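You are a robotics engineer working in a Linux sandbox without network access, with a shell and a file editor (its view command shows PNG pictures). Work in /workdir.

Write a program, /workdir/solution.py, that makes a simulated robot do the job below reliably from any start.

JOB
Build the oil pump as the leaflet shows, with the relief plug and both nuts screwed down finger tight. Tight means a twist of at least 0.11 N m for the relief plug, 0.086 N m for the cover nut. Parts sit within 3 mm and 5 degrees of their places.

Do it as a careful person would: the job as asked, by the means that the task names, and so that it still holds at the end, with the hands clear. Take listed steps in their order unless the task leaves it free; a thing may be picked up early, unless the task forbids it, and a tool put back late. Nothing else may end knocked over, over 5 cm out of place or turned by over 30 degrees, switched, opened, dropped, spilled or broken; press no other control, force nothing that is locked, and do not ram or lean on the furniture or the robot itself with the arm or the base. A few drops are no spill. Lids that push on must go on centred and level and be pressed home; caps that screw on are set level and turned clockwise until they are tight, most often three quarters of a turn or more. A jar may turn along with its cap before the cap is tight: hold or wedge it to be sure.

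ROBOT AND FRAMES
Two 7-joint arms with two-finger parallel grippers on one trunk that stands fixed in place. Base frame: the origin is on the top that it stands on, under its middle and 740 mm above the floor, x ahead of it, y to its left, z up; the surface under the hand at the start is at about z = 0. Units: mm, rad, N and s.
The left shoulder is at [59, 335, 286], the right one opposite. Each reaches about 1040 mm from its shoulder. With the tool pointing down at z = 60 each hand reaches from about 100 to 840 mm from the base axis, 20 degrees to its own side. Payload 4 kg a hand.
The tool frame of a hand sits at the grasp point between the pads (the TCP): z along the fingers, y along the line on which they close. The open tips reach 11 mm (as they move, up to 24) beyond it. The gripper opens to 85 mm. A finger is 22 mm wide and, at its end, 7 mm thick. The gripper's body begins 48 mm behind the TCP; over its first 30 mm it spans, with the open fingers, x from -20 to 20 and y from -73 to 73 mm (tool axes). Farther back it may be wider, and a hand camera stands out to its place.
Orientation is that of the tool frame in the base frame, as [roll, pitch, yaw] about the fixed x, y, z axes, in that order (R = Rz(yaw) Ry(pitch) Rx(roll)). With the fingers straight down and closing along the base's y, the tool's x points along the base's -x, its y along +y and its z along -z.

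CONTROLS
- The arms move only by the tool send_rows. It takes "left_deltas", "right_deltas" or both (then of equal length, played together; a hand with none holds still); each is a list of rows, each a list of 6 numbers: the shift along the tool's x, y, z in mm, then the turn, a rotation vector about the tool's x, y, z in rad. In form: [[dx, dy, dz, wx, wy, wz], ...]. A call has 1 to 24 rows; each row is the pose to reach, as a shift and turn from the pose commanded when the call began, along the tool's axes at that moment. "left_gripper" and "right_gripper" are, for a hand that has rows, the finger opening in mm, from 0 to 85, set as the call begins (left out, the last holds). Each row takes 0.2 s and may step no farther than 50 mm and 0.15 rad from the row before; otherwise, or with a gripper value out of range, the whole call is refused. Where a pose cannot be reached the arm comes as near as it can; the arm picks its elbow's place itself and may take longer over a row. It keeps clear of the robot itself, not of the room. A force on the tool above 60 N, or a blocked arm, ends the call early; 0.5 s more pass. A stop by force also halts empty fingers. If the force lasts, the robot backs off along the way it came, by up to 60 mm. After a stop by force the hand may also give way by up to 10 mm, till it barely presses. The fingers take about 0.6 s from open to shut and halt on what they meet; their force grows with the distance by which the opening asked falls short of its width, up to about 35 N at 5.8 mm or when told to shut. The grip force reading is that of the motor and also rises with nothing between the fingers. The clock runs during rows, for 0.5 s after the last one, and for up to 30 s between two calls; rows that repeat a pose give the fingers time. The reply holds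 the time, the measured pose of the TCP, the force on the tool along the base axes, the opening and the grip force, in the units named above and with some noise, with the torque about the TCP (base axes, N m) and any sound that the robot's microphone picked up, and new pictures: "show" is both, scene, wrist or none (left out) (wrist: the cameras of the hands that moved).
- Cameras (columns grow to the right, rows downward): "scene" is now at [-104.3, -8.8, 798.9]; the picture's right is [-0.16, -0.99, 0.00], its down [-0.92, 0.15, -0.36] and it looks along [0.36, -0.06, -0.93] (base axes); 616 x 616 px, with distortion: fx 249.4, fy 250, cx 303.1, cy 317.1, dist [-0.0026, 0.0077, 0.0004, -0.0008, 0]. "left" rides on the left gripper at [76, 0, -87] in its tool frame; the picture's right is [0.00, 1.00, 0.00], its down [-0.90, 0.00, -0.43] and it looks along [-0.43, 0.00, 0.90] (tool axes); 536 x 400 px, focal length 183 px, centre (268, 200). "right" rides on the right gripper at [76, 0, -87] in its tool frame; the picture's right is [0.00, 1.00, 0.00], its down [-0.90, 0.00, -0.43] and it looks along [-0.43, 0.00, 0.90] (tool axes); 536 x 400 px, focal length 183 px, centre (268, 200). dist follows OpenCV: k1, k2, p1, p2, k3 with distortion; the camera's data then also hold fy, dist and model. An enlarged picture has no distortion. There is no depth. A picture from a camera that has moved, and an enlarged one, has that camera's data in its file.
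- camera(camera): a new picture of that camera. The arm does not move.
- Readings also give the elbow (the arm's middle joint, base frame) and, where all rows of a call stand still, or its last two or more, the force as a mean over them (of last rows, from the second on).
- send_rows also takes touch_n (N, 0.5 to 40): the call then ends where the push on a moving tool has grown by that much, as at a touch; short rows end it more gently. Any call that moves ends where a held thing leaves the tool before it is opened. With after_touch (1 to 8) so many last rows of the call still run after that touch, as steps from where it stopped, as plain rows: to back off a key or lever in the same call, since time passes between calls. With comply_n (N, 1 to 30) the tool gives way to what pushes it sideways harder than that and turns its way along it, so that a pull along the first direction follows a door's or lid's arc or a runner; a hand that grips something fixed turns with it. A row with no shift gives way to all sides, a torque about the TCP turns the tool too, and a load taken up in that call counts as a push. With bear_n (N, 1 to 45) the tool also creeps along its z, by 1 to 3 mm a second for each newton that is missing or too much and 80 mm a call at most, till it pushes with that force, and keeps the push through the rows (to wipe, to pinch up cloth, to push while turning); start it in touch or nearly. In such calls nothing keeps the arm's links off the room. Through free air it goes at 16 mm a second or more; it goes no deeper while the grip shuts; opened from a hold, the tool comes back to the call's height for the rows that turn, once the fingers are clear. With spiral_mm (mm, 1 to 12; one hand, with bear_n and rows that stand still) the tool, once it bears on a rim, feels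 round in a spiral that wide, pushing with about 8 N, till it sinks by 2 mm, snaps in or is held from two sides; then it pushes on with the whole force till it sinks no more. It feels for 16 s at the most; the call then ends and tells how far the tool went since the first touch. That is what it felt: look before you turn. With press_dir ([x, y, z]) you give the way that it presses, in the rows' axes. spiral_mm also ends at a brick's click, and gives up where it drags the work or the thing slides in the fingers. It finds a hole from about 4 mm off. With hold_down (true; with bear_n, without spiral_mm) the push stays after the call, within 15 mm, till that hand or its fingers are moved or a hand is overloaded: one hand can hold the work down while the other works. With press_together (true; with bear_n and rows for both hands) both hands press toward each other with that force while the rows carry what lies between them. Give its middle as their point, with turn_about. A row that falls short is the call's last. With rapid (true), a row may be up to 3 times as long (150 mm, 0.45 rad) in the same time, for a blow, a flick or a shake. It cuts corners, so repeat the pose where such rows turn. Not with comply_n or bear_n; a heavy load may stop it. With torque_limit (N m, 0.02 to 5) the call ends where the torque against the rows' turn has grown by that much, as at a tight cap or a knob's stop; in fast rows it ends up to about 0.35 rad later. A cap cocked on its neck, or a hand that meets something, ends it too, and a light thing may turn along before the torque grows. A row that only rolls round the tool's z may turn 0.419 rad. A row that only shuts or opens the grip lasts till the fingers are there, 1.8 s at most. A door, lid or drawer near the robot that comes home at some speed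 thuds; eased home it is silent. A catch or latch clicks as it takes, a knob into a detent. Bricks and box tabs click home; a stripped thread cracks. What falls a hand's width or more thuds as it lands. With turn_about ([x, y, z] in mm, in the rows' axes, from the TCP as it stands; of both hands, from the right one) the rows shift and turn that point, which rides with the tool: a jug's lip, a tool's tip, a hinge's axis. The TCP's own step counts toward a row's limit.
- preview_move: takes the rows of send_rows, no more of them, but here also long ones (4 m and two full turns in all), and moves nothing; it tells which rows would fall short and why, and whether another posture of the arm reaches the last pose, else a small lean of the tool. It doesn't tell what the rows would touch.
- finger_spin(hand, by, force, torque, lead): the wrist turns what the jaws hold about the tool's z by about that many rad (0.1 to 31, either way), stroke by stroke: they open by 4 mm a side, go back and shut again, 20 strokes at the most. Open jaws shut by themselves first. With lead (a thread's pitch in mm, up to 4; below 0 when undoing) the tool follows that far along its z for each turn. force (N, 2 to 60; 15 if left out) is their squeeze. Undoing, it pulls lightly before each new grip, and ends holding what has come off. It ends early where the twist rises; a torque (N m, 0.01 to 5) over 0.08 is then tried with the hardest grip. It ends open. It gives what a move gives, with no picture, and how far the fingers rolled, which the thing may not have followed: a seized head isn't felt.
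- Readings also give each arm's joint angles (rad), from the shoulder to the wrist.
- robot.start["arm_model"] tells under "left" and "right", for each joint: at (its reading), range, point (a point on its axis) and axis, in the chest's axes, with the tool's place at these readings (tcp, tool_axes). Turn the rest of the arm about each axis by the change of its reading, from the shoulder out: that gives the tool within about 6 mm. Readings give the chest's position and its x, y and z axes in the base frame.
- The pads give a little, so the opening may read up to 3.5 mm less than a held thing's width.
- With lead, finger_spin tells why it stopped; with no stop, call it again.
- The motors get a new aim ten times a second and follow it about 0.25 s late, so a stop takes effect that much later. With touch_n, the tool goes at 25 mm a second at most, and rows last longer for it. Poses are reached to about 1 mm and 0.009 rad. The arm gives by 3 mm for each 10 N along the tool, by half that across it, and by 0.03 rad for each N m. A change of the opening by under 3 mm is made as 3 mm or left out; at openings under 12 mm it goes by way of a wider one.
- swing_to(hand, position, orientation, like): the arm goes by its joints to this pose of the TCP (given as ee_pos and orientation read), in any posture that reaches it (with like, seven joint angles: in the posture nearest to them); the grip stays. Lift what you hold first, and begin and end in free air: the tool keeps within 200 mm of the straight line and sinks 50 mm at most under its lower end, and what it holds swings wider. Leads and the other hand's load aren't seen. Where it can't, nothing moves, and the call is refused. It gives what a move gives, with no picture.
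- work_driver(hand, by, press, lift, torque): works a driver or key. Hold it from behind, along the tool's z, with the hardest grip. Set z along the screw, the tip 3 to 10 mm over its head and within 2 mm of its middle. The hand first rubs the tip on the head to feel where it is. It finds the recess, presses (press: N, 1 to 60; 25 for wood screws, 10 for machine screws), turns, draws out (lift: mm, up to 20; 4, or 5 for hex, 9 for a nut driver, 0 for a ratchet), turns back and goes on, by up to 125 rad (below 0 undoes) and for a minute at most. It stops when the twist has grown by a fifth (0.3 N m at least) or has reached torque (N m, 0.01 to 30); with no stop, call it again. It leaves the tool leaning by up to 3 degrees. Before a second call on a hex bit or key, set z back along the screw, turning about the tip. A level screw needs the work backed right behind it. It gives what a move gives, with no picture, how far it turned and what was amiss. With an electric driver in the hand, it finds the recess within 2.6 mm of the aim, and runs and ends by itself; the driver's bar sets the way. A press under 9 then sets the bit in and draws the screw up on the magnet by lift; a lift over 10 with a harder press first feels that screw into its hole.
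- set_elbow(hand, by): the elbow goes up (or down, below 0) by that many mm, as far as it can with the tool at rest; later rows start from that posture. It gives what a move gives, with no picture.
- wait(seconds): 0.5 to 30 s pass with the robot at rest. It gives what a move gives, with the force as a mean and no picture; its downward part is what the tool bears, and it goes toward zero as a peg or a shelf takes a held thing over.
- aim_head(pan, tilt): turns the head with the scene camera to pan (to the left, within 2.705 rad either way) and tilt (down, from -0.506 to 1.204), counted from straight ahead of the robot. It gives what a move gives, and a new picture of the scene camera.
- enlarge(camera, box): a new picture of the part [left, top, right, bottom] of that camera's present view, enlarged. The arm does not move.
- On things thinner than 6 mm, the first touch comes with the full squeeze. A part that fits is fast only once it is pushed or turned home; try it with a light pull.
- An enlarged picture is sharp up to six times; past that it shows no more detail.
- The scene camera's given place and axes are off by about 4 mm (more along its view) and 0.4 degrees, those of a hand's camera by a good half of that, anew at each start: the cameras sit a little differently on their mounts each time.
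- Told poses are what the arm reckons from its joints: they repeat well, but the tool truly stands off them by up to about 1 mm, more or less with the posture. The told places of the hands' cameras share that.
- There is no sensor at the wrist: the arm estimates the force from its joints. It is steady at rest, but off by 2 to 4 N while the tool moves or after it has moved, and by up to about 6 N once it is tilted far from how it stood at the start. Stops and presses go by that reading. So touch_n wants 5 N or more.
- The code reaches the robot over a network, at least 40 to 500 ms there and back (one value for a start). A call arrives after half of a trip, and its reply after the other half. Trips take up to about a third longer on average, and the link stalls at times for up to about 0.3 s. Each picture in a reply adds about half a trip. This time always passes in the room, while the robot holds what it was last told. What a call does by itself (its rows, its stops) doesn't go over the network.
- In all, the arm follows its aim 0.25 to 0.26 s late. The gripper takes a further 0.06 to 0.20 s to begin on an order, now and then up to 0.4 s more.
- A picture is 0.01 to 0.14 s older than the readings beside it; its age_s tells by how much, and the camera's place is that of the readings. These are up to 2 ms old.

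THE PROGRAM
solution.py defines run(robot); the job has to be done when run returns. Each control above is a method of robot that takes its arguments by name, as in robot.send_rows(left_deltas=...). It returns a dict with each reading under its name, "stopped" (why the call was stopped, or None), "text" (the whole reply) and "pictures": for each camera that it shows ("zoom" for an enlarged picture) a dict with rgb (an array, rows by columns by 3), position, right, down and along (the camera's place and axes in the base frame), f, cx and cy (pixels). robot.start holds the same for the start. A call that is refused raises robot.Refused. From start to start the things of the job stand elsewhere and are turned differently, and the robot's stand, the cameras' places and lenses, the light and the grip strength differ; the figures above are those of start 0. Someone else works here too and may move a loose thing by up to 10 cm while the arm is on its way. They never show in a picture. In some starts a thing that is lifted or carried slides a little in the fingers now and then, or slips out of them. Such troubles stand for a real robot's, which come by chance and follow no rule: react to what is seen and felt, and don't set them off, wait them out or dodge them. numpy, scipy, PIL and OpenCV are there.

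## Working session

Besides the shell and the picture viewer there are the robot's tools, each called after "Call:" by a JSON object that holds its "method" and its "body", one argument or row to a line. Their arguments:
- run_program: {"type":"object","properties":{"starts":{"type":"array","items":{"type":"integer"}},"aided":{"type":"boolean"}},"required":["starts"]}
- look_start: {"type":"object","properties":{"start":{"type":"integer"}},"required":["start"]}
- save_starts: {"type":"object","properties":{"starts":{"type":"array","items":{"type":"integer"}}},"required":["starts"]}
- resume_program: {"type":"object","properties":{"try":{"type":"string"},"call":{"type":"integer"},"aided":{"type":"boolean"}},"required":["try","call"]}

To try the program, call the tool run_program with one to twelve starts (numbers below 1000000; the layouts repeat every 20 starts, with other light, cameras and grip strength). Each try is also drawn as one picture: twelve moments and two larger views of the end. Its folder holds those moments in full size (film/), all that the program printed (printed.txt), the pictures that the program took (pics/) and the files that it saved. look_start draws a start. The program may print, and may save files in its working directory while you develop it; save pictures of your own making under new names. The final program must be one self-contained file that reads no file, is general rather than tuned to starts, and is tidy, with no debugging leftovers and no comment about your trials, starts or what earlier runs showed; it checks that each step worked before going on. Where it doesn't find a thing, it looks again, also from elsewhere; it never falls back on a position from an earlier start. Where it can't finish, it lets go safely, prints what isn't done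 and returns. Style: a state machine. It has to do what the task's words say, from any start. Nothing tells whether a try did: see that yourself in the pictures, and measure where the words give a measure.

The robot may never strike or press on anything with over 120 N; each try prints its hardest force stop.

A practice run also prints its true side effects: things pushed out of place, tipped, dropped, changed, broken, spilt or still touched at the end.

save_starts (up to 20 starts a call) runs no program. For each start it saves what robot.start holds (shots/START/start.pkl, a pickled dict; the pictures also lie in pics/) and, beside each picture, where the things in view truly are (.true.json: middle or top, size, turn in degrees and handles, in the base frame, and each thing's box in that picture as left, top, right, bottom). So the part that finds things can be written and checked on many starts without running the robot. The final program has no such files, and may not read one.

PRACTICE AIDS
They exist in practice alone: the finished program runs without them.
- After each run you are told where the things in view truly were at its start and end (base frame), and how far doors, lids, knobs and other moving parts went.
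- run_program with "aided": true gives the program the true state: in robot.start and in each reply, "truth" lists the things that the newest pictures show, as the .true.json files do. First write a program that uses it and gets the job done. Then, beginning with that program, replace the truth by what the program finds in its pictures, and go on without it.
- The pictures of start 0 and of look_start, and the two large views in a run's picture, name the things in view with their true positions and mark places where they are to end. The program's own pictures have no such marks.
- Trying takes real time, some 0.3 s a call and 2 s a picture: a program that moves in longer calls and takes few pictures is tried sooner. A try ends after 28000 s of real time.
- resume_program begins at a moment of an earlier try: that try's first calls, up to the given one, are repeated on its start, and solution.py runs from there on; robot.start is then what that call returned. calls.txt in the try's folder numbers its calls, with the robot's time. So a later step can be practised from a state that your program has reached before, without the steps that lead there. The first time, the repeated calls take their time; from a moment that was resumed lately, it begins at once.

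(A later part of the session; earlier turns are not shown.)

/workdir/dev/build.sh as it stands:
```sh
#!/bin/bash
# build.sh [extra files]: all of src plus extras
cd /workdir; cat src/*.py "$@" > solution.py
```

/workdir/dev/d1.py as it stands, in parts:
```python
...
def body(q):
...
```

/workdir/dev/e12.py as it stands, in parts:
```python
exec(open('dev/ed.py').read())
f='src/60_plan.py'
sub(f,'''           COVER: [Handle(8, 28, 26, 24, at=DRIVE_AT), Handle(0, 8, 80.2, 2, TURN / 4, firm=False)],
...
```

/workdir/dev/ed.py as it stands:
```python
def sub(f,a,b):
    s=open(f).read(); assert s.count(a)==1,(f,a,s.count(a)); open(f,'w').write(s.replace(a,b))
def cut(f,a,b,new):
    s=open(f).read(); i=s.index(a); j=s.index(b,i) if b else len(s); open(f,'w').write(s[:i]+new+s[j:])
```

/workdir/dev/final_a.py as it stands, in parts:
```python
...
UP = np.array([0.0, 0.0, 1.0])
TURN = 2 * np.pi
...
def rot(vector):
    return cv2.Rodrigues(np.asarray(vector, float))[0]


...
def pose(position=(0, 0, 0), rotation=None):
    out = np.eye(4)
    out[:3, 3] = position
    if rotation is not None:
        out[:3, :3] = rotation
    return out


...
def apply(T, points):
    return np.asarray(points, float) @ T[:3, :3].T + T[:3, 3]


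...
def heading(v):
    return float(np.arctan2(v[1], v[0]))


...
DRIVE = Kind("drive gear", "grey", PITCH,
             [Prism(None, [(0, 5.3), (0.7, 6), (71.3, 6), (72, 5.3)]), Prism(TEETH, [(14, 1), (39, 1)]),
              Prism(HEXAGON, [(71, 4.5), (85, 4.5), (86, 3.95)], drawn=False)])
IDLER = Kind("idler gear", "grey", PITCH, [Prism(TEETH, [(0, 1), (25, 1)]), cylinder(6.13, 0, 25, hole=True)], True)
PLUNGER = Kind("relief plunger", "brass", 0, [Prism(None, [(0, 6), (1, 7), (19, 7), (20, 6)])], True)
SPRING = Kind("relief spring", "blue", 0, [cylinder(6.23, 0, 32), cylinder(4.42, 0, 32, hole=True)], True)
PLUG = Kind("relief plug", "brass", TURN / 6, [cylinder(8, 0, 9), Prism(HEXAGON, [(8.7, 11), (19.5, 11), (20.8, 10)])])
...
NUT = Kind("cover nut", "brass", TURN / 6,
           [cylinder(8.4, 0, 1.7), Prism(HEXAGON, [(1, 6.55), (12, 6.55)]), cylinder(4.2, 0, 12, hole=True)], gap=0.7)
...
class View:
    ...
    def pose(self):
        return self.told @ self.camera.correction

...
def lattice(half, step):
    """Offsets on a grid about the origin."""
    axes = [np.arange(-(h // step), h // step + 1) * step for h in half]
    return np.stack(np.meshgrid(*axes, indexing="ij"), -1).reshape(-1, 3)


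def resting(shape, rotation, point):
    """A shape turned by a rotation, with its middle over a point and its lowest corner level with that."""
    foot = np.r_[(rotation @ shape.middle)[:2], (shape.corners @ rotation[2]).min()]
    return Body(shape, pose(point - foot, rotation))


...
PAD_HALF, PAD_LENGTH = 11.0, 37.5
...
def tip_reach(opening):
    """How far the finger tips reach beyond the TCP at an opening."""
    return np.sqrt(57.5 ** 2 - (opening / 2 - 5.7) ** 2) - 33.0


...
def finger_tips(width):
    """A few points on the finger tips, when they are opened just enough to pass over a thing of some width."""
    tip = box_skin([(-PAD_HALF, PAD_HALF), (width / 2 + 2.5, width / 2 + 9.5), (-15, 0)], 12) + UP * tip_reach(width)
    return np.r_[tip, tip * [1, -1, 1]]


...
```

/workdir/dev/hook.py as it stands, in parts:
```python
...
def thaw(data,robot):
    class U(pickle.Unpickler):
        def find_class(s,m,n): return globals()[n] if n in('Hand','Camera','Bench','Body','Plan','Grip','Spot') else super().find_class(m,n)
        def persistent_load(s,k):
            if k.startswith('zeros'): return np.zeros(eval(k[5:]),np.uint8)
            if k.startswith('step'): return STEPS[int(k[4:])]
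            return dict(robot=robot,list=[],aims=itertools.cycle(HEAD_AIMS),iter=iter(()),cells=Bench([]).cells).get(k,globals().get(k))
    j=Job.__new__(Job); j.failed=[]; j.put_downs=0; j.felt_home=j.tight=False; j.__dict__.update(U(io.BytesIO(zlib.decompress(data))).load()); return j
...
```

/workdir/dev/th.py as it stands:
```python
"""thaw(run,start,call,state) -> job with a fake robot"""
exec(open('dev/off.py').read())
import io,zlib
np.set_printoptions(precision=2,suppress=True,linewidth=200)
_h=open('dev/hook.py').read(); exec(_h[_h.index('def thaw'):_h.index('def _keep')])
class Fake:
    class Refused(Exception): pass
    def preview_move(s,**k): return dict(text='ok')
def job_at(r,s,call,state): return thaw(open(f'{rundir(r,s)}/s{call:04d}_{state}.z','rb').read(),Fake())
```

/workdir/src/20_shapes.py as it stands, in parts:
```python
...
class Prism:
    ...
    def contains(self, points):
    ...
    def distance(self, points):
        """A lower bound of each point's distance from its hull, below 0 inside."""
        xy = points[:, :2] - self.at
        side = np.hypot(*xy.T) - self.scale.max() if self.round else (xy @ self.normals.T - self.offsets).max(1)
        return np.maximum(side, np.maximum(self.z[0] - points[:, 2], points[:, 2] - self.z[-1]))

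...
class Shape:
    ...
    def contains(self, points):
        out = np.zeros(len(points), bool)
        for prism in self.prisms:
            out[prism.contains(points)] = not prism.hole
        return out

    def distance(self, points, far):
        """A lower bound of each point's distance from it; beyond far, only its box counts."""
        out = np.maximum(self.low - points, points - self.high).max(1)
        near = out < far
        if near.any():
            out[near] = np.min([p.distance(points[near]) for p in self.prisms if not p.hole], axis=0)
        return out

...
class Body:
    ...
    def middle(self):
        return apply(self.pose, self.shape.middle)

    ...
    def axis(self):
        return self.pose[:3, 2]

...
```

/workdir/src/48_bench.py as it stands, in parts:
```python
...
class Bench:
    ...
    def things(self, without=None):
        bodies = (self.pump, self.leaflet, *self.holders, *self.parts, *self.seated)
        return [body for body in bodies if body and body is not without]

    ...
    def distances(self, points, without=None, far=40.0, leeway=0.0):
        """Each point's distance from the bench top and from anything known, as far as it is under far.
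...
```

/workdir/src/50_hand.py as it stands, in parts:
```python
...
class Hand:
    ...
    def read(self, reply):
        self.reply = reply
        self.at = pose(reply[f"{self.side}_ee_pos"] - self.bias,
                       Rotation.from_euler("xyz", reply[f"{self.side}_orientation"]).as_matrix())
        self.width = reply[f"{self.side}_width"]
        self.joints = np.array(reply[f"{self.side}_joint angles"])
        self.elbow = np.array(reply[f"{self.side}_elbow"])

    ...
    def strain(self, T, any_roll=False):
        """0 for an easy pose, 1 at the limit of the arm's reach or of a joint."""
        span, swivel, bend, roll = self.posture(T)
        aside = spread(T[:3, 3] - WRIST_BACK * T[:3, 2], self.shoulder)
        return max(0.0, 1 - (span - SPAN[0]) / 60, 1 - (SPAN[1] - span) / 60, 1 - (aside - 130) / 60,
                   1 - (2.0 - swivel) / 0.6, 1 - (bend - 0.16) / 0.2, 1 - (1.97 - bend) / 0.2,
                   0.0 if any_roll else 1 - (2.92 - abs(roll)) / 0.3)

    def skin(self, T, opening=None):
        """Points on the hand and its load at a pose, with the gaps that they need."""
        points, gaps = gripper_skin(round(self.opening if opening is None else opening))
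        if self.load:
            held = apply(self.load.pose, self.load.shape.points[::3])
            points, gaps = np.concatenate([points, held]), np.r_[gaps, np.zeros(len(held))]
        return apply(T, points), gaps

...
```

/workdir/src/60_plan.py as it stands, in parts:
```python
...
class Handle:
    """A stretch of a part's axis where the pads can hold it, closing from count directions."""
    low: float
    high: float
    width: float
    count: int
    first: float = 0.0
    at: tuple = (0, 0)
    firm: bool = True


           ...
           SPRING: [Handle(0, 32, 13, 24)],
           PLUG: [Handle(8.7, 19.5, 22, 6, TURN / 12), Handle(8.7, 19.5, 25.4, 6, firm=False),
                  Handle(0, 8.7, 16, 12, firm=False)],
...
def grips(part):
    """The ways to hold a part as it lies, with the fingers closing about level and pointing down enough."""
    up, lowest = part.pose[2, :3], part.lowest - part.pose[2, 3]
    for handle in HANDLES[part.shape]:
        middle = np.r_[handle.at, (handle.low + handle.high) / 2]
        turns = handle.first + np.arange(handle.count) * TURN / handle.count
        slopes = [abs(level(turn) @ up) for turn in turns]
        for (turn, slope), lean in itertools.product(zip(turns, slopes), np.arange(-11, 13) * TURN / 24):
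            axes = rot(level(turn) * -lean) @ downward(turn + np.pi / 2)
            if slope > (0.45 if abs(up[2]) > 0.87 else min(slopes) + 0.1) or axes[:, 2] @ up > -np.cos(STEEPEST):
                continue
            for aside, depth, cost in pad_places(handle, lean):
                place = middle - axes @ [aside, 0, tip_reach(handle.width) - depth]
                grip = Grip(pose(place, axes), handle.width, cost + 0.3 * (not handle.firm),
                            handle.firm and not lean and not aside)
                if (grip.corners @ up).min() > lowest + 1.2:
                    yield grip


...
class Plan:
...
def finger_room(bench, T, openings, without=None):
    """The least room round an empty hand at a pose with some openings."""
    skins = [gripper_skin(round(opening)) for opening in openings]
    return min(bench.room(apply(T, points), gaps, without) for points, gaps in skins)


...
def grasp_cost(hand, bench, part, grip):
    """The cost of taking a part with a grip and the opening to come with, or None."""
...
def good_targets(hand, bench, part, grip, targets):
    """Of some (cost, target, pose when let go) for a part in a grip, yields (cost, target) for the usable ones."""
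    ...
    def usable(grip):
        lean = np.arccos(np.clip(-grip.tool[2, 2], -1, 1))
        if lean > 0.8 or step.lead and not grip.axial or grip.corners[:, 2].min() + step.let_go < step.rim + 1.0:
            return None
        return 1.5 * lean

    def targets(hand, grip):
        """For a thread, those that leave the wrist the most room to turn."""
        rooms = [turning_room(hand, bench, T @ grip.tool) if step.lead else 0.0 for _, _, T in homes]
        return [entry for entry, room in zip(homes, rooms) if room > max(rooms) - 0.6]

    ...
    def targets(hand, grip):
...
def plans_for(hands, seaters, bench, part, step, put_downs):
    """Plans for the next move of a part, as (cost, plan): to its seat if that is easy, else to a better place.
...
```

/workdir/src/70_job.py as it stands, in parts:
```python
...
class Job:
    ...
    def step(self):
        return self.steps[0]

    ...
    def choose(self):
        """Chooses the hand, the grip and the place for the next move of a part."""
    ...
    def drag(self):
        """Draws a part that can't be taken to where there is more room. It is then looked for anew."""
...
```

```bash
cd /workdir && sed -n 289,352p runs/059_start269/log.txt | sed -e 's/  */ /g' | cut -c1-210; ls runs/059_start269/*.z | tail -22 | xargs -n1 basename | tr '\n' ' '
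```

```text
1044.6 plan right seat nut [283.29 -78.83 5.92] t0 lean 0.14 w 13.10 27.10 tips 3.35
1044.6 DRAG cover nut right
1053.4 send 16 at [165.59 84.64 166. ] err [-0.21 -0.63 0.43] [0.07 0.06 0.03] w 0.00 F [-1.2 0.5 -0.6] 
1057.0 send 15 at [ 91.09 189.64 88. ] err [-0.14 0.23 0.12] [ 0.02 -0.12 0.39] w 0.00 F [-1.7 0.9 0.2] 
1057.0 travel right DRAG [263. 155. 211.] [ 91. 190. 88.] [ 1.41 0.68 -0.35 1.78 0.78 0.66 0.07] [107. -72. 615.] off 65
1059.9 send 8 touch_n at [100.39 199.54 45.1 ] err [0.29 0.52 0.11] [ 0.02 -0.12 0.39] w 0.00 F [-1.9 0.6 0.4] 
1061.6 send 5 bear_n,press_dir at [ 99.29 200.64 37.2 ] err [ 1.84 -1.81 7.66] [-0.21 0.1 0.46] w 0.00 F [-1.9 -1.7 10.3] 
1064.9 send 9 bear_n,press_dir at [ 85.79 188.14 38.6 ] err [ 0.72 1.73 -0.61] [-0.4 0.07 0.14] w 0.00 F [-1.3 0.8 9.6] 
1072.8 travel right FIND [ 77. 176. 79.] [ 47. 188. 141.] [ 1.18 0.78 -0.75 1.48 0.57 1.11 1.1 ] [180. -62. 588.] off 129
1085.2 travel right FIND [ 47. 188. 141.] [114. 151. 144.] [ 1.53 0.58 0.11 1.62 -0.07 0.95 -2.44] [ 75. -101. 638.] off 12
1090.4 travel right FIND [114. 151. 144.] [ 91. 189. 144.] [ 1.27 0.69 -0.41 1.48 0.3 1.04 -0.74] [145. -78. 612.] off 68
1090.4 spot 84 nut [ 90.65 189.39 7.52] 2.00 -> nut [102.28 199.33 7.65] t99 0.59
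1090.4 CHOOSE cover nut right
1090.4 plan right seat nut [283.29 -78.83 5.92] t0 lean 0.14 w 13.10 27.10 tips 3.35
1090.4 DRAG cover nut right
1101.3 send 21 at [ 93.09 189.74 88. ] err [-0.29 0.45 0.2 ] [-0.03 -0.13 0.03] w 0.00 F [-2. 1.6 -1.4] 
1101.3 travel right DRAG [ 91. 189. 144.] [ 93. 190. 88.] [ 1.3 0.72 -0.52 1.78 0.92 0.74 -0.03] [139. -68. 605.] off 97
1104.2 send 8 touch_n at [102.19 198.74 44.9 ] err [-0.36 -0.06 0.16] [-0.03 -0.13 0.03] w 0.00 F [-1.2 0.7 -0.8] 
1105.8 send 5 bear_n,press_dir at [101.89 200.44 36.9 ] err [ 1.05 -1.48 8.09] [-0.44 -0. 0.01] w 0.00 F [-3.4 -1.4 11. ] 
1109.2 send 9 bear_n,press_dir at [ 89.59 188.94 39.4 ] err [ 0.49 3.62 -1.17] [-0.57 0.22 0.25] w 0.00 F [ 0.7 2.6 11.5] 
1116.7 travel right FIND [ 78. 175. 78.] [ 49. 188. 140.] [ 1.11 0.84 -0.89 1.47 0.68 1.17 1.02] [204. -56. 571.] off 156
1129.1 travel right FIND [ 49. 188. 140.] [114. 151. 144.] [ 1.44 0.58 -0.03 1.62 0.02 0.94 -2.51] [ 97. -103. 638.] off 9
1134.3 travel right FIND [114. 151. 144.] [ 92. 190. 144.] [ 1.19 0.73 -0.56 1.46 0.41 1.07 -0.81] [170. -76. 602.] off 93
1134.3 spot 87 nut [ 92.38 189.43 7.65] 2.00 -> nut [101.05 200.01 7.9 ] t96 0.64
1134.3 CHOOSE cover nut right
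1134.3 plan right seat nut [283.29 -78.83 5.92] t0 lean 0.14 w 13.10 27.10 tips 3.35
1134.3 DRAG cover nut right
1141.9 send 21 at [ 91.09 189.74 88.2 ] err [-0.23 -0.48 -0.27] [-0.21 0.05 0.03] w 0.00 F [-1.3 1.4 -0.5] 
1141.9 travel right DRAG [ 92. 190. 144.] [ 91. 190. 88.] [ 1.23 0.75 -0.65 1.78 1.02 0.81 -0.11] [162. -64. 596.] off 123
1144.9 send 8 touch_n at [100.99 198.94 44.6 ] err [-0.72 -0.46 0.37] [-0.21 0.05 0.03] w 0.00 F [-1.5 0.8 0. ] 
1146.5 send 5 bear_n,press_dir at [101.09 199.44 37.2 ] err [-0.44 -2.24 7.57] [-0.49 0.11 0.04] w 0.00 F [-1.5 -2.2 10.4] 
1149.9 send 9 bear_n,press_dir at [ 87.89 187.54 39. ] err [ 0.85 2.25 -0.34] [-0.63 0.27 0.09] w 0.00 F [0.1 0.5 9.3] 
1157.8 travel right FIND [ 77. 175. 79.] [ 47. 189. 141.] [ 1.07 0.9 -1.03 1.46 0.79 1.24 0.95] [225. -48. 551.] off 184
1170.4 travel right FIND [ 47. 189. 141.] [114. 151. 144.] [ 1.37 0.58 -0.13 1.62 0.09 0.94 -2.57] [ 110. -106. 638.] off 23
1175.7 travel right FIND [114. 151. 144.] [ 91. 190. 145.] [ 1.13 0.75 -0.66 1.47 0.49 1.09 -0.87] [186. -75. 596.] off 111
1175.7 spot 90 nut [ 91.15 190.12 7.9 ] 2.00 -> nut [102.18 197.53 7.54] t100 0.67
1175.7 CHOOSE cover nut right
1175.7 plan right seat nut [283.29 -78.83 5.92] t0 lean 0.14 w 13.10 27.10 tips 3.35
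1175.7 DRAG cover nut right
1188.1 send 21 at [ 92.49 187.84 87.9 ] err [0. 0.01 0.2 ] [0.08 0.09 0.1 ] w 0.00 F [-2.1 0.6 -0.3] 
1188.1 travel right DRAG [ 91. 190. 145.] [ 92. 188. 88.] [ 1.16 0.79 -0.76 1.78 1.09 0.87 -0.15] [185. -62. 585.] off 147
1190.9 send 8 touch_n at [102.09 197.04 44.8 ] err [-0.28 -0.03 0.3 ] [0.2 0.07 0.15] w 0.00 F [-2.1 0.3 -0.7] 
1192.6 send 5 bear_n,press_dir at [101.69 198.84 37.1 ] err [ 1.28 -1.36 7.95] [-0.32 0.22 0.08] w 0.00 F [-1.4 1.1 10. ] 
1195.9 send 9 bear_n,press_dir at [ 87.29 186.14 38.7 ] err [ 1.63 1.35 -1.04] [-0.23 0.16 0.05] w 0.00 F [-0.6 0.9 8.2] 
1203.5 travel right FIND [ 78. 174. 79.] [ 49. 187. 142.] [ 1.04 0.93 -1.1 1.47 0.84 1.26 0.91] [237. -48. 543.] off 198
1216.2 travel right FIND [ 49. 187. 142.] [115. 149. 145.] [ 1.32 0.58 -0.2 1.62 0.13 0.94 -2.61] [ 122. -107. 637.] off 33
1220.7 travel right FIND [115. 149. 145.] [131. 211. 144.] [ 1.12 0.79 -0.6 1.36 0.46 1.13 -1.25] [195. -67. 586.] off 100
1220.7 spot 93 nut [ 92.28 187.63 7.54] 2.00 -> nut [103.94 196.55 7.62] t101 0.68
1220.7 CHOOSE cover nut right
1220.7 plan right seat nut [283.29 -78.83 5.92] t0 lean 0.14 w 13.10 27.10 tips 3.35
1220.7 DRAG cover nut right
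1232.6 send 12 at [130.19 135.94 151.6 ] err [ 0.31 -0.22 0.74] [-0.08 -0.02 -0.22] w 0.00 F [-1.4 1.7 -1. ] 
1235.5 send 11 at [ 94.29 187.24 88.2 ] err [0.24 0.35 0.12] [-0.03 0.09 0.1 ] w 0.00 F [-1.2 0.8 -0.8] 
1235.5 travel right DRAG [131. 211. 144.] [ 94. 187. 88.] [ 1.12 0.82 -0.83 1.78 1.15 0.92 -0.18] [200. -60. 577.] off 163
1238.3 send 8 touch_n at [103.59 195.94 45.2 ] err [-0.19 -0.2 -0.03] [-0.03 0.09 0.1 ] w 0.00 F [-0.7 0.2 0.6] 
1240.0 send 5 bear_n,press_dir at [103.89 197.74 37.1 ] err [ 0.87 -1.18 8.14] [-0.32 0.24 0.21] w 0.00 F [-1. 1.6 9.3] 
1243.4 send 9 bear_n,press_dir at [ 87.59 183.04 37.8 ] err [ 1.27 -1.69 -1.04] [-0.11 0.11 -0.15] w 0.00 F [-3.5 -1.4 6.5] 
1251.3 travel right FIND [ 80. 173. 80.] [ 49. 187. 142.] [ 1.03 0.95 -1.14 1.47 0.88 1.29 0.89] [243. -45. 536.] off 208
1264.0 travel right FIND [ 49. 187. 142.] [117. 148. 144.] [ 1.29 0.59 -0.24 1.63 0.16 0.94 -2.64] [ 130. -109. 637.] off 41
1268.5 travel right FIND [117. 148. 144.] [133. 209. 144.] [ 1.1 0.8 -0.64 1.36 0.49 1.14 -1.27] [202. -68. 583.] off 107
1268.5 spot 96 nut [ 94.04 186.65 7.62] 2.00 -> nut [105.85 186.81 7.58] t101 0.69
1268.5 CHOOSE cover nut right
1268.5 plan right STAGE nut [105.85 186.81 7.58] t101 lean 10.67 w 16.80 30.80 tips -1.50
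1268.5 GRASP cover nut right
s0399_find.z s0411_choose.z s0411_drag.z s0411_find.z s0419_find.z s0431_choose.z s0431_drag.z s0431_find.z s0439_find.z s0451_choose.z s0451_drag.z s0451_find.z s0460_find.z s0472_choose.z s0472_find.z s0479_set_down.z s0483_find.z s0493_choose.z s0493_find.z s0500_seat.z s0508_screw.z s0517_check.z 
```

View /workdir/runs/059_start269/film.png

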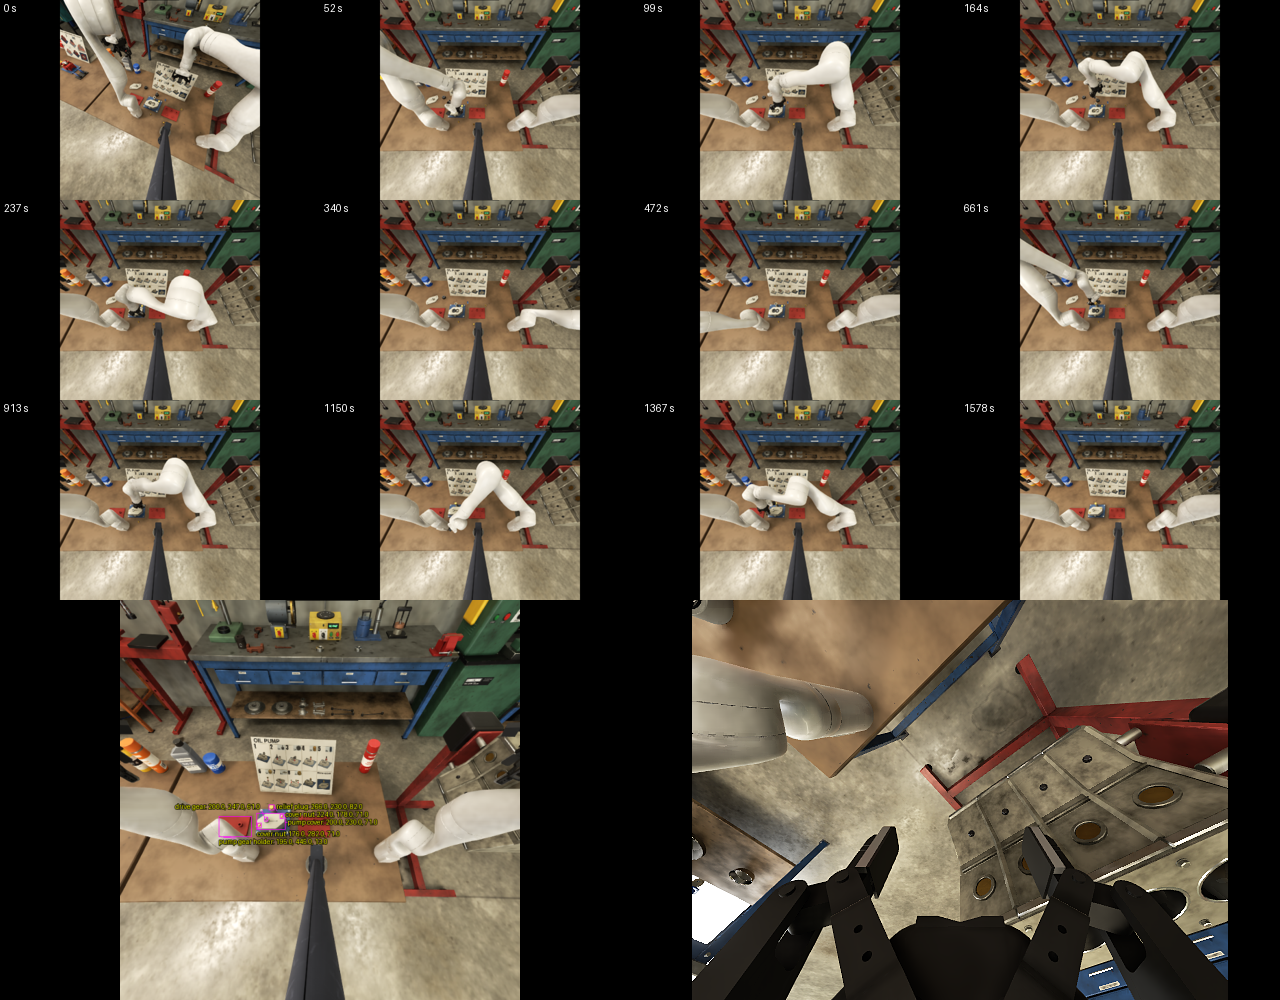

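```bash
cd /workdir && for d in runs/04[5-9]_* runs/05[0-9]_*; do if [ -f $d/log.txt ]; then n=$(grep -c " DRAG [a-z]" $d/log.txt); [ $n -gt 0 ] && echo $d $n $(grep " DRAG [a-z]" $d/log.txt | awk '{print $3 $4}' | sort | uniq -c | tr '\n' ' '); fi; done; ls -d runs/*9 | tail -8; for d in runs/052_start229 runs/054_start249; do grep -E "spot.*nut \[.*nut|plan.*nut" $d/log.txt | cut -c1-150; done
```

```text
runs/047_start169 1 1 covernut
runs/047_start175 1 1 covernut
runs/048_start183 4 4 reliefspring
runs/048_start189 2 2 covernut
runs/048_start195 1 1 covernut
runs/051_start203 2 2 reliefspring
runs/051_start209 4 4 covernut
runs/051_start210 1 1 reliefplug
runs/052_start224 3 3 reliefplug
runs/052_start227 1 1 covernut
runs/052_start229 4 4 covernut
runs/052_start235 2 2 covernut
runs/054_start243 2 2 reliefspring
runs/057_start246 14 14 pumpcover
runs/059_start263 2 2 reliefspring
runs/059_start265 1 1 idlergear
runs/059_start269 5 5 covernut
runs/047_start179
runs/048_start189
runs/051_start209
runs/052_start229
runs/052_start239
runs/053_start249
runs/054_start249
runs/059_start269
 761.0   plan right seat nut [284.31 -78.67   6.  ] t0 lean 0.00 w 13.10 27.10 tips 3.35
 999.5   plan right seat nut [284.64 -78.78   5.92] t0 lean 0.20 w 13.10 27.10 tips 3.35
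1041.0   spot 89 nut [ 90.66 189.64   7.55] 2.00 -> nut [ 92.18 189.69   8.02] t95 0.70
1041.0   plan right seat nut [284.64 -78.78   5.92] t0 lean 0.20 w 13.10 27.10 tips 3.35
1075.9   spot 92 nut [ 99.18 177.56   8.02] 2.00 -> nut [ 95.31 184.68   7.53] t100 0.72
1075.9   plan right seat nut [284.64 -78.78   5.92] t0 lean 0.20 w 13.10 27.10 tips 3.35
1118.3   spot 95 nut [102.31 172.56   7.53] 2.00 -> nut [ 99.64 177.42   7.58] t101 0.71
1118.3   plan right seat nut [284.64 -78.78   5.92] t0 lean 0.20 w 13.10 27.10 tips 3.35
1180.8   plan right STAGE nut [ 75.82 116.28   7.57] t100 lean 10.47 w 16.80 30.80 tips -1.50
1218.8   spot 107 nut [340.   -40.     9.76] 2.00 -> nut [335.58 -34.31   6.  ] t0 0.76
1218.8   plan right seat nut [335.58 -34.31   6.  ] t0 lean 0.00 w 13.10 27.10 tips 3.35
```

```bash
cd /workdir && dev/build.sh && cat > dev/t30.py <<'EOF'
exec(open('dev/th.py').read())
import sys,collections
j=job_at(int(sys.argv[1]),int(sys.argv[2]),int(sys.argv[3]),'choose'); b=j.bench
part=[p for p in b.parts if p.shape is j.step.kind][0]
print(part.middle, part.axis, b.pump.pose[:3,3])
why=collections.Counter()
names={id(b.pump):'pump',id(b.leaflet):'leaflet',**{id(h):'holder' for h in b.holders},**{id(h):'robot%d'%k for k,h in enumerate(b.robot)},**{id(h):h.shape.name for h in b.parts+b.seated}}
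for g in grips(part):
    T=part.pose@g.tool
    lean=round(np.degrees(np.arccos(-T[2,2]))/15)*15
    for hand in j.hands:
        pads = lattice((PAD_HALF, 0, 12), 2) + UP * (tip_reach(g.width) - 11)
        faces = np.concatenate([pads + [0, side * (g.width / 2 + 1), 0] for side in (-1, 1)])
        if hand.strain(T)>=1: w='strain'
        elif part.shape.contains(apply(g.tool,faces)).any(): w='faces'
        elif finger_room(b,T,(g.width+5,g.width),part)<1:
            pts,gaps=hand.skin(T,g.width+5)
            w='room '+min(((body.distance(pts)-gaps).min()-5*(body in b.robot),names[id(body)]) for body in b.things(part)+b.robot)[1]
        elif grasp_cost(hand,b,part,g) is None: w='pose'
        else: w='ok'
        why[hand.side,g.width,lean,round(np.degrees(heading(T[:3,0]))/30)*30,w]+=1
for k in sorted(why):
    if k[-1]!='strain' or k[0]=='right': print(k,why[k])
EOF
python3 dev/t30.py 59 269 411
```

```text
[101.05 200.01   7.9 ] [ 0.97  0.21 -0.11] [200.22 229.91  -0.  ]
```

```bash
cd /workdir && dev/build.sh && cat > dev/t31.py <<'EOF'
exec(open('dev/th.py').read())
for kind,tilts in ((NUT,(90,96,100,104)),(PLUG,(75,80,85,90)),(IDLER,(90,)),(DRIVE,(70,75,90,105,110)),(SPRING,(90,)),(PLUNGER,(90,))):
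    for tilt in tilts:
        row=[]
        for spin in np.arange(12)/12*(kind.period or TURN/24):
            p=resting(kind,rot([0,np.radians(tilt),0])@rot(UP*spin),np.array([400.,0,0]))
            row.append(len(list(grips(p))))
        print(kind.name,tilt,row)
EOF
python3 dev/t31.py
```

```text
cover nut 90 [288, 168, 68, 14, 38, 92, 162, 92, 38, 14, 68, 168]
cover nut 96 [226, 118, 30, 0, 14, 62, 124, 62, 14, 0, 30, 118]
cover nut 100 [264, 142, 58, 4, 22, 58, 104, 58, 22, 4, 58, 142]
cover nut 104 [302, 178, 86, 44, 44, 84, 124, 84, 44, 44, 86, 178]
relief plug 75 [788, 626, 502, 452, 438, 484, 576, 484, 438, 452, 502, 626]
relief plug 80 [716, 560, 442, 432, 366, 412, 502, 412, 366, 432, 442, 560]
relief plug 85 [718, 538, 420, 404, 348, 392, 506, 392, 348, 404, 420, 538]
relief plug 90 [796, 592, 438, 378, 356, 444, 572, 444, 356, 378, 438, 592]
idler gear 90 [218, 202, 182, 160, 134, 144, 140, 144, 134, 160, 182, 202]
drive gear 70 [1558, 1558, 3116, 3116, 1558, 1558, 1558, 3116, 3116, 1558, 1558, 1558]
drive gear 75 [1780, 1774, 3540, 3538, 1774, 1774, 1768, 3534, 3534, 1774, 1780, 1774]
drive gear 90 [1476, 1436, 2736, 2720, 1412, 1452, 1376, 2656, 2684, 1416, 1464, 1436]
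drive gear 105 [1032, 976, 1722, 1710, 932, 988, 880, 1638, 1690, 968, 1028, 976]
drive gear 110 [930, 858, 1564, 1558, 854, 918, 838, 1500, 1484, 822, 858, 822]
relief spring 90 [98, 64, 40, 20, 18, 18, 0, 18, 18, 20, 40, 64]
relief plunger 90 [132, 120, 96, 62, 58, 60, 52, 60, 58, 62, 96, 120]
```

```bash
cd /workdir && cat > dev/e13.py <<'EOF'
exec(open('dev/ed.py').read())
f='src/60_plan.py'
sub(f,'''    first: float = 0.0
    at: tuple = (0, 0)
''','''    first: float = None  # the first of these directions; None where the part is round
    at: tuple = (0, 0)
''')
sub(f,'''Handle(8.7, 19.5, 25.4, 6, firm=False)''','''Handle(8.7, 19.5, 25.4, 6, 0.0, firm=False)''')
sub(f,'''        turns = handle.first + np.arange(handle.count) * TURN / handle.count
''','''        first = heading(up) + TURN / 4 if handle.first is None else handle.first
        turns = first + np.arange(handle.count) * TURN / handle.count
''')
EOF
python3 dev/e13.py && dev/build.sh && python3 dev/t31.py && python3 dev/t30.py 59 269 411 | head -50; ls runs/059_start263/*choose.z | xargs -n1 basename | tr '\n' ' '; ls runs/059_start263/*drag.z runs/059_start265/*drag.z runs/052_start22[47]/*drag.z runs/052_start235/*drag.z runs/051_start210/*drag.z
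```

```text
cover nut 90 [288, 238, 192, 176, 162, 162, 162, 162, 162, 176, 192, 238]
cover nut 96 [226, 180, 144, 124, 124, 124, 124, 124, 124, 124, 144, 180]
cover nut 100 [264, 212, 178, 146, 136, 124, 104, 124, 136, 146, 178, 212]
cover nut 104 [302, 252, 214, 180, 158, 154, 124, 154, 158, 180, 214, 252]
relief plug 75 [788, 694, 632, 568, 548, 542, 576, 542, 548, 568, 632, 694]
relief plug 80 [716, 620, 556, 514, 474, 468, 502, 468, 474, 514, 556, 620]
relief plug 85 [718, 612, 544, 494, 466, 460, 506, 460, 466, 494, 544, 612]
relief plug 90 [796, 678, 594, 498, 490, 514, 572, 514, 490, 498, 594, 678]
idler gear 90 [218, 202, 182, 160, 134, 144, 140, 144, 134, 160, 182, 202]
drive gear 70 [1558, 1558, 1558, 1558, 1558, 1558, 1558, 1558, 1558, 1558, 1558, 1558]
drive gear 75 [1780, 1780, 1780, 1780, 1778, 1774, 1774, 1774, 1778, 1780, 1780, 1780]
drive gear 90 [1476, 1476, 1464, 1464, 1456, 1452, 1416, 1452, 1456, 1464, 1464, 1476]
drive gear 105 [1032, 1036, 1028, 1016, 1000, 988, 968, 988, 1000, 1016, 1028, 1036]
drive gear 110 [930, 926, 926, 924, 920, 918, 914, 900, 888, 872, 858, 872]
relief spring 90 [98, 98, 98, 98, 98, 98, 98, 98, 98, 98, 98, 98]
relief plunger 90 [132, 132, 132, 132, 132, 132, 132, 132, 132, 132, 132, 132]
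[101.05 200.01   7.9 ] [ 0.97  0.21 -0.11] [200.22 229.91  -0.  ]
('left', 16.8, 45, 0, 'room pump') 7
('left', 16.8, 60, -180, 'room robot1') 5
('right', 16.8, 0, -180, 'ok') 13
('right', 16.8, 0, 0, 'ok') 3
('right', 16.8, 0, 0, 'room drive gear') 10
('right', 16.8, 15, -180, 'ok') 15
('right', 16.8, 15, -180, 'pose') 1
('right', 16.8, 15, -180, 'room pump cover') 2
('right', 16.8, 15, 0, 'ok') 12
('right', 16.8, 15, 0, 'room pump cover') 6
('right', 16.8, 30, -180, 'ok') 7
('right', 16.8, 30, -180, 'room pump cover') 5
('right', 16.8, 30, 0, 'ok') 7
('right', 16.8, 30, 0, 'room pump') 5
('right', 16.8, 45, -180, 'ok') 7
('right', 16.8, 45, -180, 'room pump') 7
('right', 16.8, 45, 0, 'ok') 7
('right', 16.8, 45, 0, 'room pump') 7
('right', 16.8, 60, -180, 'room robot1') 5
('right', 16.8, 60, 0, 'ok') 5
s0165_choose.z s0186_choose.z s0206_choose.z s0229_choose.z s0257_choose.z s0284_choose.z s0316_choose.z s0338_choose.z s0364_choose.z s0395_choose.z s0417_choose.z s0448_choose.z s0475_choose.z runs/051_start210/s0286_drag.z
runs/052_start224/s0264_drag.z
runs/052_start224/s0302_drag.z
runs/052_start224/s0325_drag.z
runs/052_start227/s0410_drag.z
runs/052_start235/s0378_drag.z
runs/052_start235/s0429_drag.z
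runs/059_start263/s0229_drag.z
runs/059_start263/s0257_drag.z
runs/059_start265/s0217_drag.z
```

```bash
cd /workdir && cat > dev/t32.py <<'EOF'
exec(open('dev/th.py').read())
import glob,time,sys
for f in sorted(glob.glob('runs/04[7-9]_*/*drag.z')+glob.glob('runs/05[0-49]_*/*drag.z')+glob.glob('runs/06*/*drag.z')):
    try: j=thaw(open(f,'rb').read(),Fake())
    except Exception as e: print(f,'old'); continue
    b=j.bench; part=[p for p in b.parts if p.shape is j.step.kind][0]
    j.put_downs=0
    t=time.time(); j.note_trouble=lambda t:None
    s=j.choose()
    print(f[5:-7],part.shape.name,part.middle.round(),'t%.0f'%np.degrees(np.arccos(part.axis[2])),len(list(grips(part))),s.name,'%.0fs'%(time.time()-t),flush=True)
EOF
timeout 570 python3 dev/t32.py
```

```text
047_start169/s0407 cover nut [101. 198.   8.] t101 112 DRAG 4s
047_start175/s0430 cover nut [360.   5.  18.] t0 1092 DRAG 4s
048_start183/s0206 relief spring [ 352. -146.   28.] t0 16680 DRAG 6s
048_start183/s0226 relief spring [ 348. -133.   19.] t89 108 DRAG 0s
048_start183/s0245 relief spring [ 337. -100.   17.] t89 112 DRAG 0s
048_start183/s0268 relief spring [ 361. -120.   16.] t89 102 DRAG 0s
048_start189/s0483 cover nut [100. 200.   8.] t101 108 DRAG 4s
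048_start189/s0503 cover nut [100. 186.   8.] t101 114 DRAG 4s
048_start195/s0432 cover nut [360.   5.  18.] tnan 1092 DRAG 1s
051_start203/s0210 relief spring [ 353. -146.   28.] t0 16680 DRAG 6s
051_start203/s0228 relief spring [ 353. -141.   18.] t89 102 DRAG 0s
051_start209/s0390 cover nut [101. 200.   8.] t100 104 DRAG 4s
051_start209/s0411 cover nut [ 91. 191.   8.] t100 104 DRAG 3s
051_start209/s0430 cover nut [ 95. 184.   8.] t101 116 DRAG 4s
051_start209/s0450 cover nut [103. 174.   8.] t101 106 DRAG 4s
051_start210/s0286 relief plug [ 354. -170.   11.] t90 562 DRAG 1s
052_start224/s0264 relief plug [378.   1.  23.] t90 562 DRAG 7s
052_start224/s0302 relief plug [379.   3.  23.] t89 560 DRAG 5s
052_start224/s0325 relief plug [380.   6.  23.] t90 556 DRAG 3s
052_start227/s0410 cover nut [ 244. -134.   18.] t96 124 GRASP 1s
052_start229/s0356 cover nut [101. 200.   8.] t101 104 DRAG 4s
052_start229/s0379 cover nut [ 92. 190.   8.] t95 128 GRASP 2s
052_start229/s0398 cover nut [ 95. 185.   8.] t100 104 DRAG 4s
052_start229/s0418 cover nut [100. 177.   8.] t101 106 DRAG 4s
052_start235/s0378 cover nut [360.   5.  18.] t0 1092 GRASP 5s
052_start235/s0429 cover nut [ 486. -130.    8.] t96 128 GRASP 2s
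054_start243/s0230 relief spring [ 353. -147.   28.] t0 16680 DRAG 6s
054_start243/s0254 relief spring [ 362. -138.   18.] t90 102 DRAG 3s
059_start263/s0229 relief spring [ 354. -146.   28.] t0 16680 DRAG 6s
059_start263/s0257 relief spring [ 365. -142.   18.] t90 104 DRAG 0s
059_start265/s0217 idler gear [599. 100.  20.] t89 170 DRAG 0s
059_start269/s0370 cover nut [101. 199.   8.] t100 104 DRAG 4s
059_start269/s0391 cover nut [102. 199.   8.] t99 114 DRAG 4s
059_start269/s0411 cover nut [101. 200.   8.] t96 124 DRAG 5s
059_start269/s0431 cover nut [102. 198.   8.] t100 104 DRAG 4s
059_start269/s0451 cover nut [104. 197.   8.] t101 114 DRAG 4s/workdir/dev/t32.py:10: RuntimeWarning: invalid value encountered in arccos
  print(f[5:-7],part.shape.name,part.middle.round(),'t%.0f'%np.degrees(np.arccos(part.axis[2])),len(list(grips(part))),s.name,'%.0fs'%(time.time()-t),flush=True)
```

```bash
cd /workdir && cat > dev/t33.py <<'EOF'
exec(open('dev/th.py').read())
import sys,collections
j=job_at(int(sys.argv[1]),int(sys.argv[2]),int(sys.argv[3]),'drag'); b=j.bench
part=[p for p in b.parts if p.shape is j.step.kind][0]
print(part.middle, part.axis, b.pump.pose[:3,3], len(j.failed))
_plans=plans
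def plans(hands,bench,part,seats,usable,targets):
    why=collections.Counter()
    for g in list(grips(part))[::int(sys.argv[4])]:
        T=part.pose@g.tool; lean=round(np.degrees(np.arccos(-T[2,2]))/15)*15
        for hand,_ in hands:
            if hand.strain(T)>=1: continue
            if usable(g) is None: w='unusable'
            elif bench.distances(apply(T,finger_tips(g.width)),part,5.0).min()<1: w='tips %.1f'%bench.distances(apply(T,finger_tips(g.width)),part,5.0).min()
            elif grasp_cost(hand,bench,part,g) is None: w='grasp'
            elif not list(targets(hand,g)): w='no targets'
            elif not next(good_targets(hand,bench,part,g,targets(hand,g)),None): w='bad targets'
            else: w='OK'
            why[hand.side,g.width,lean,w]+=1
    print('seats',seats,sorted(why.items()))
    return iter(())
list(plans_for([(h,0.) for h in j.hands],j.hands,b,part,j.step,0))
EOF
timeout 570 python3 dev/t33.py 59 269 411 1
```

```text
[101.05 200.01   7.9 ] [ 0.97  0.21 -0.11] [200.22 229.91  -0.  ] 0
seats True [(('left', 16.8, 45, 'unusable'), 7), (('left', 16.8, 60, 'unusable'), 5), (('right', 16.8, 0, 'unusable'), 26), (('right', 16.8, 15, 'unusable'), 36), (('right', 16.8, 30, 'unusable'), 24), (('right', 16.8, 45, 'unusable'), 28), (('right', 16.8, 60, 'unusable'), 10)]
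seats False [(('left', 16.8, 45, 'grasp'), 4), (('left', 16.8, 45, 'unusable'), 3), (('left', 16.8, 60, 'unusable'), 5), (('right', 16.8, 0, 'bad targets'), 3), (('right', 16.8, 0, 'grasp'), 3), (('right', 16.8, 0, 'unusable'), 20), (('right', 16.8, 15, 'unusable'), 36), (('right', 16.8, 30, 'grasp'), 2), (('right', 16.8, 30, 'unusable'), 22), (('right', 16.8, 45, 'grasp'), 8), (('right', 16.8, 45, 'unusable'), 20), (('right', 16.8, 60, 'unusable'), 10)]
seats False [(('left', 16.8, 45, 'grasp'), 7), (('left', 16.8, 60, 'grasp'), 5), (('right', 16.8, 0, 'OK'), 16), (('right', 16.8, 0, 'grasp'), 10), (('right', 16.8, 15, 'OK'), 24), (('right', 16.8, 15, 'bad targets'), 3), (('right', 16.8, 15, 'grasp'), 9), (('right', 16.8, 30, 'OK'), 8), (('right', 16.8, 30, 'bad targets'), 6), (('right', 16.8, 30, 'grasp'), 10), (('right', 16.8, 45, 'OK'), 7), (('right', 16.8, 45, 'bad targets'), 7), (('right', 16.8, 45, 'grasp'), 14), (('right', 16.8, 60, 'bad targets'), 5), (('right', 16.8, 60, 'grasp'), 5)]
```

```bash
cd /workdir && sed -i 's/^list(plans_for.*/upright = b.pump.pose @ pose([*j.step.at, 95], downward(0)); seaters=[h for h in j.hands if not j.step.lead or h.strain(upright,any_roll=True)<1]; print([h.side for h in seaters])\nlist(plans_for([(h,0.) for h in j.hands],seaters,b,part,j.step,0))\nfor c,p in sorted(b.free_places(part),key=lambda e:e[0])[:int(sys.argv[5])]: print(round(c,1),p,[round(float(ease_of_taking(seaters,b,p,h*TURN\/12)),1) for h in range(12)])/' dev/t33.py && timeout 570 python3 dev/t33.py 59 269 411 1 25
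```

```text
[101.05 200.01   7.9 ] [ 0.97  0.21 -0.11] [200.22 229.91  -0.  ] 0
['right']
seats True [(('right', 16.8, 0, 'unusable'), 26), (('right', 16.8, 15, 'unusable'), 36), (('right', 16.8, 30, 'unusable'), 24), (('right', 16.8, 45, 'unusable'), 28), (('right', 16.8, 60, 'unusable'), 10)]
seats False [(('left', 16.8, 45, 'grasp'), 4), (('left', 16.8, 45, 'unusable'), 3), (('left', 16.8, 60, 'unusable'), 5), (('right', 16.8, 0, 'bad targets'), 3), (('right', 16.8, 0, 'grasp'), 3), (('right', 16.8, 0, 'unusable'), 20), (('right', 16.8, 15, 'unusable'), 36), (('right', 16.8, 30, 'grasp'), 2), (('right', 16.8, 30, 'unusable'), 22), (('right', 16.8, 45, 'grasp'), 8), (('right', 16.8, 45, 'unusable'), 20), (('right', 16.8, 60, 'unusable'), 10)]
seats False [(('left', 16.8, 45, 'grasp'), 7), (('left', 16.8, 60, 'grasp'), 5), (('right', 16.8, 0, 'grasp'), 10), (('right', 16.8, 0, 'no targets'), 16), (('right', 16.8, 15, 'grasp'), 9), (('right', 16.8, 15, 'no targets'), 27), (('right', 16.8, 30, 'grasp'), 10), (('right', 16.8, 30, 'no targets'), 14), (('right', 16.8, 45, 'grasp'), 14), (('right', 16.8, 45, 'no targets'), 14), (('right', 16.8, 60, 'grasp'), 5), (('right', 16.8, 60, 'no targets'), 5)]
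2.6 [340. 320.   0.] [inf, inf, inf, inf, inf, inf, inf, inf, inf, inf, inf, inf]
2.7 [ 220. -160.    0.] [inf, inf, inf, inf, inf, inf, inf, inf, inf, inf, inf, inf]
2.7 [300. 400.   0.] [inf, inf, inf, inf, inf, inf, inf, inf, inf, inf, inf, inf]
2.7 [300. 360.   0.] [inf, inf, inf, inf, inf, inf, inf, inf, inf, inf, inf, inf]
2.8 [340.  40.   0.] [inf, inf, inf, inf, inf, inf, inf, inf, inf, inf, inf, inf]
2.9 [ 260. -160.    0.] [inf, inf, inf, inf, inf, inf, inf, inf, inf, inf, inf, inf]
2.9 [300.  40.   0.] [inf, inf, inf, inf, inf, inf, inf, inf, inf, inf, inf, inf]
2.9 [460. 440.   0.] [inf, inf, inf, inf, inf, inf, inf, inf, inf, inf, inf, inf]
3.0 [500. 480.   0.] [inf, inf, inf, inf, inf, inf, inf, 0.9, inf, inf, inf, inf]
3.0 [220. 640.   0.] [inf, inf, inf, inf, inf, inf, inf, inf, inf, inf, inf, inf]
3.0 [340. 280.   0.] [inf, inf, inf, inf, inf, inf, inf, inf, inf, inf, inf, inf]
3.0 [ 300. -160.    0.] [inf, inf, inf, inf, inf, inf, inf, inf, inf, inf, inf, inf]
3.0 [500. 520.   0.] [inf, inf, inf, inf, inf, inf, inf, inf, inf, inf, inf, inf]
3.0 [340.   0.   0.] [inf, inf, inf, inf, inf, inf, inf, inf, inf, inf, inf, inf]
3.0 [ 340. -160.    0.] [inf, inf, inf, inf, inf, inf, inf, inf, inf, inf, inf, inf]
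3.0 [300.   0.   0.] [inf, inf, inf, inf, inf, inf, inf, inf, inf, inf, inf, inf]
3.1 [340. 360.   0.] [inf, inf, inf, inf, inf, inf, inf, inf, inf, inf, inf, inf]
3.1 [220. 600.   0.] [inf, inf, inf, inf, inf, inf, inf, inf, inf, inf, inf, inf]
3.2 [540. 480.   0.] [inf, inf, inf, inf, inf, inf, inf, inf, inf, inf, inf, inf]
3.2 [ 220. -120.    0.] [inf, inf, inf, inf, inf, inf, inf, inf, inf, inf, inf, inf]
3.3 [300.  80.   0.] [inf, inf, inf, inf, inf, inf, inf, inf, inf, inf, inf, inf]
3.3 [340. -40.   0.] [inf, inf, inf, inf, inf, inf, inf, inf, inf, inf, inf, inf]
3.3 [460. 560.   0.] [inf, inf, inf, inf, inf, inf, inf, inf, inf, inf, inf, inf]
3.4 [340.  80.   0.] [inf, inf, inf, inf, inf, inf, inf, inf, inf, inf, inf, inf]
3.4 [460. 480.   0.] [inf, inf, inf, inf, inf, inf, inf, inf, inf, inf, inf, inf]
```

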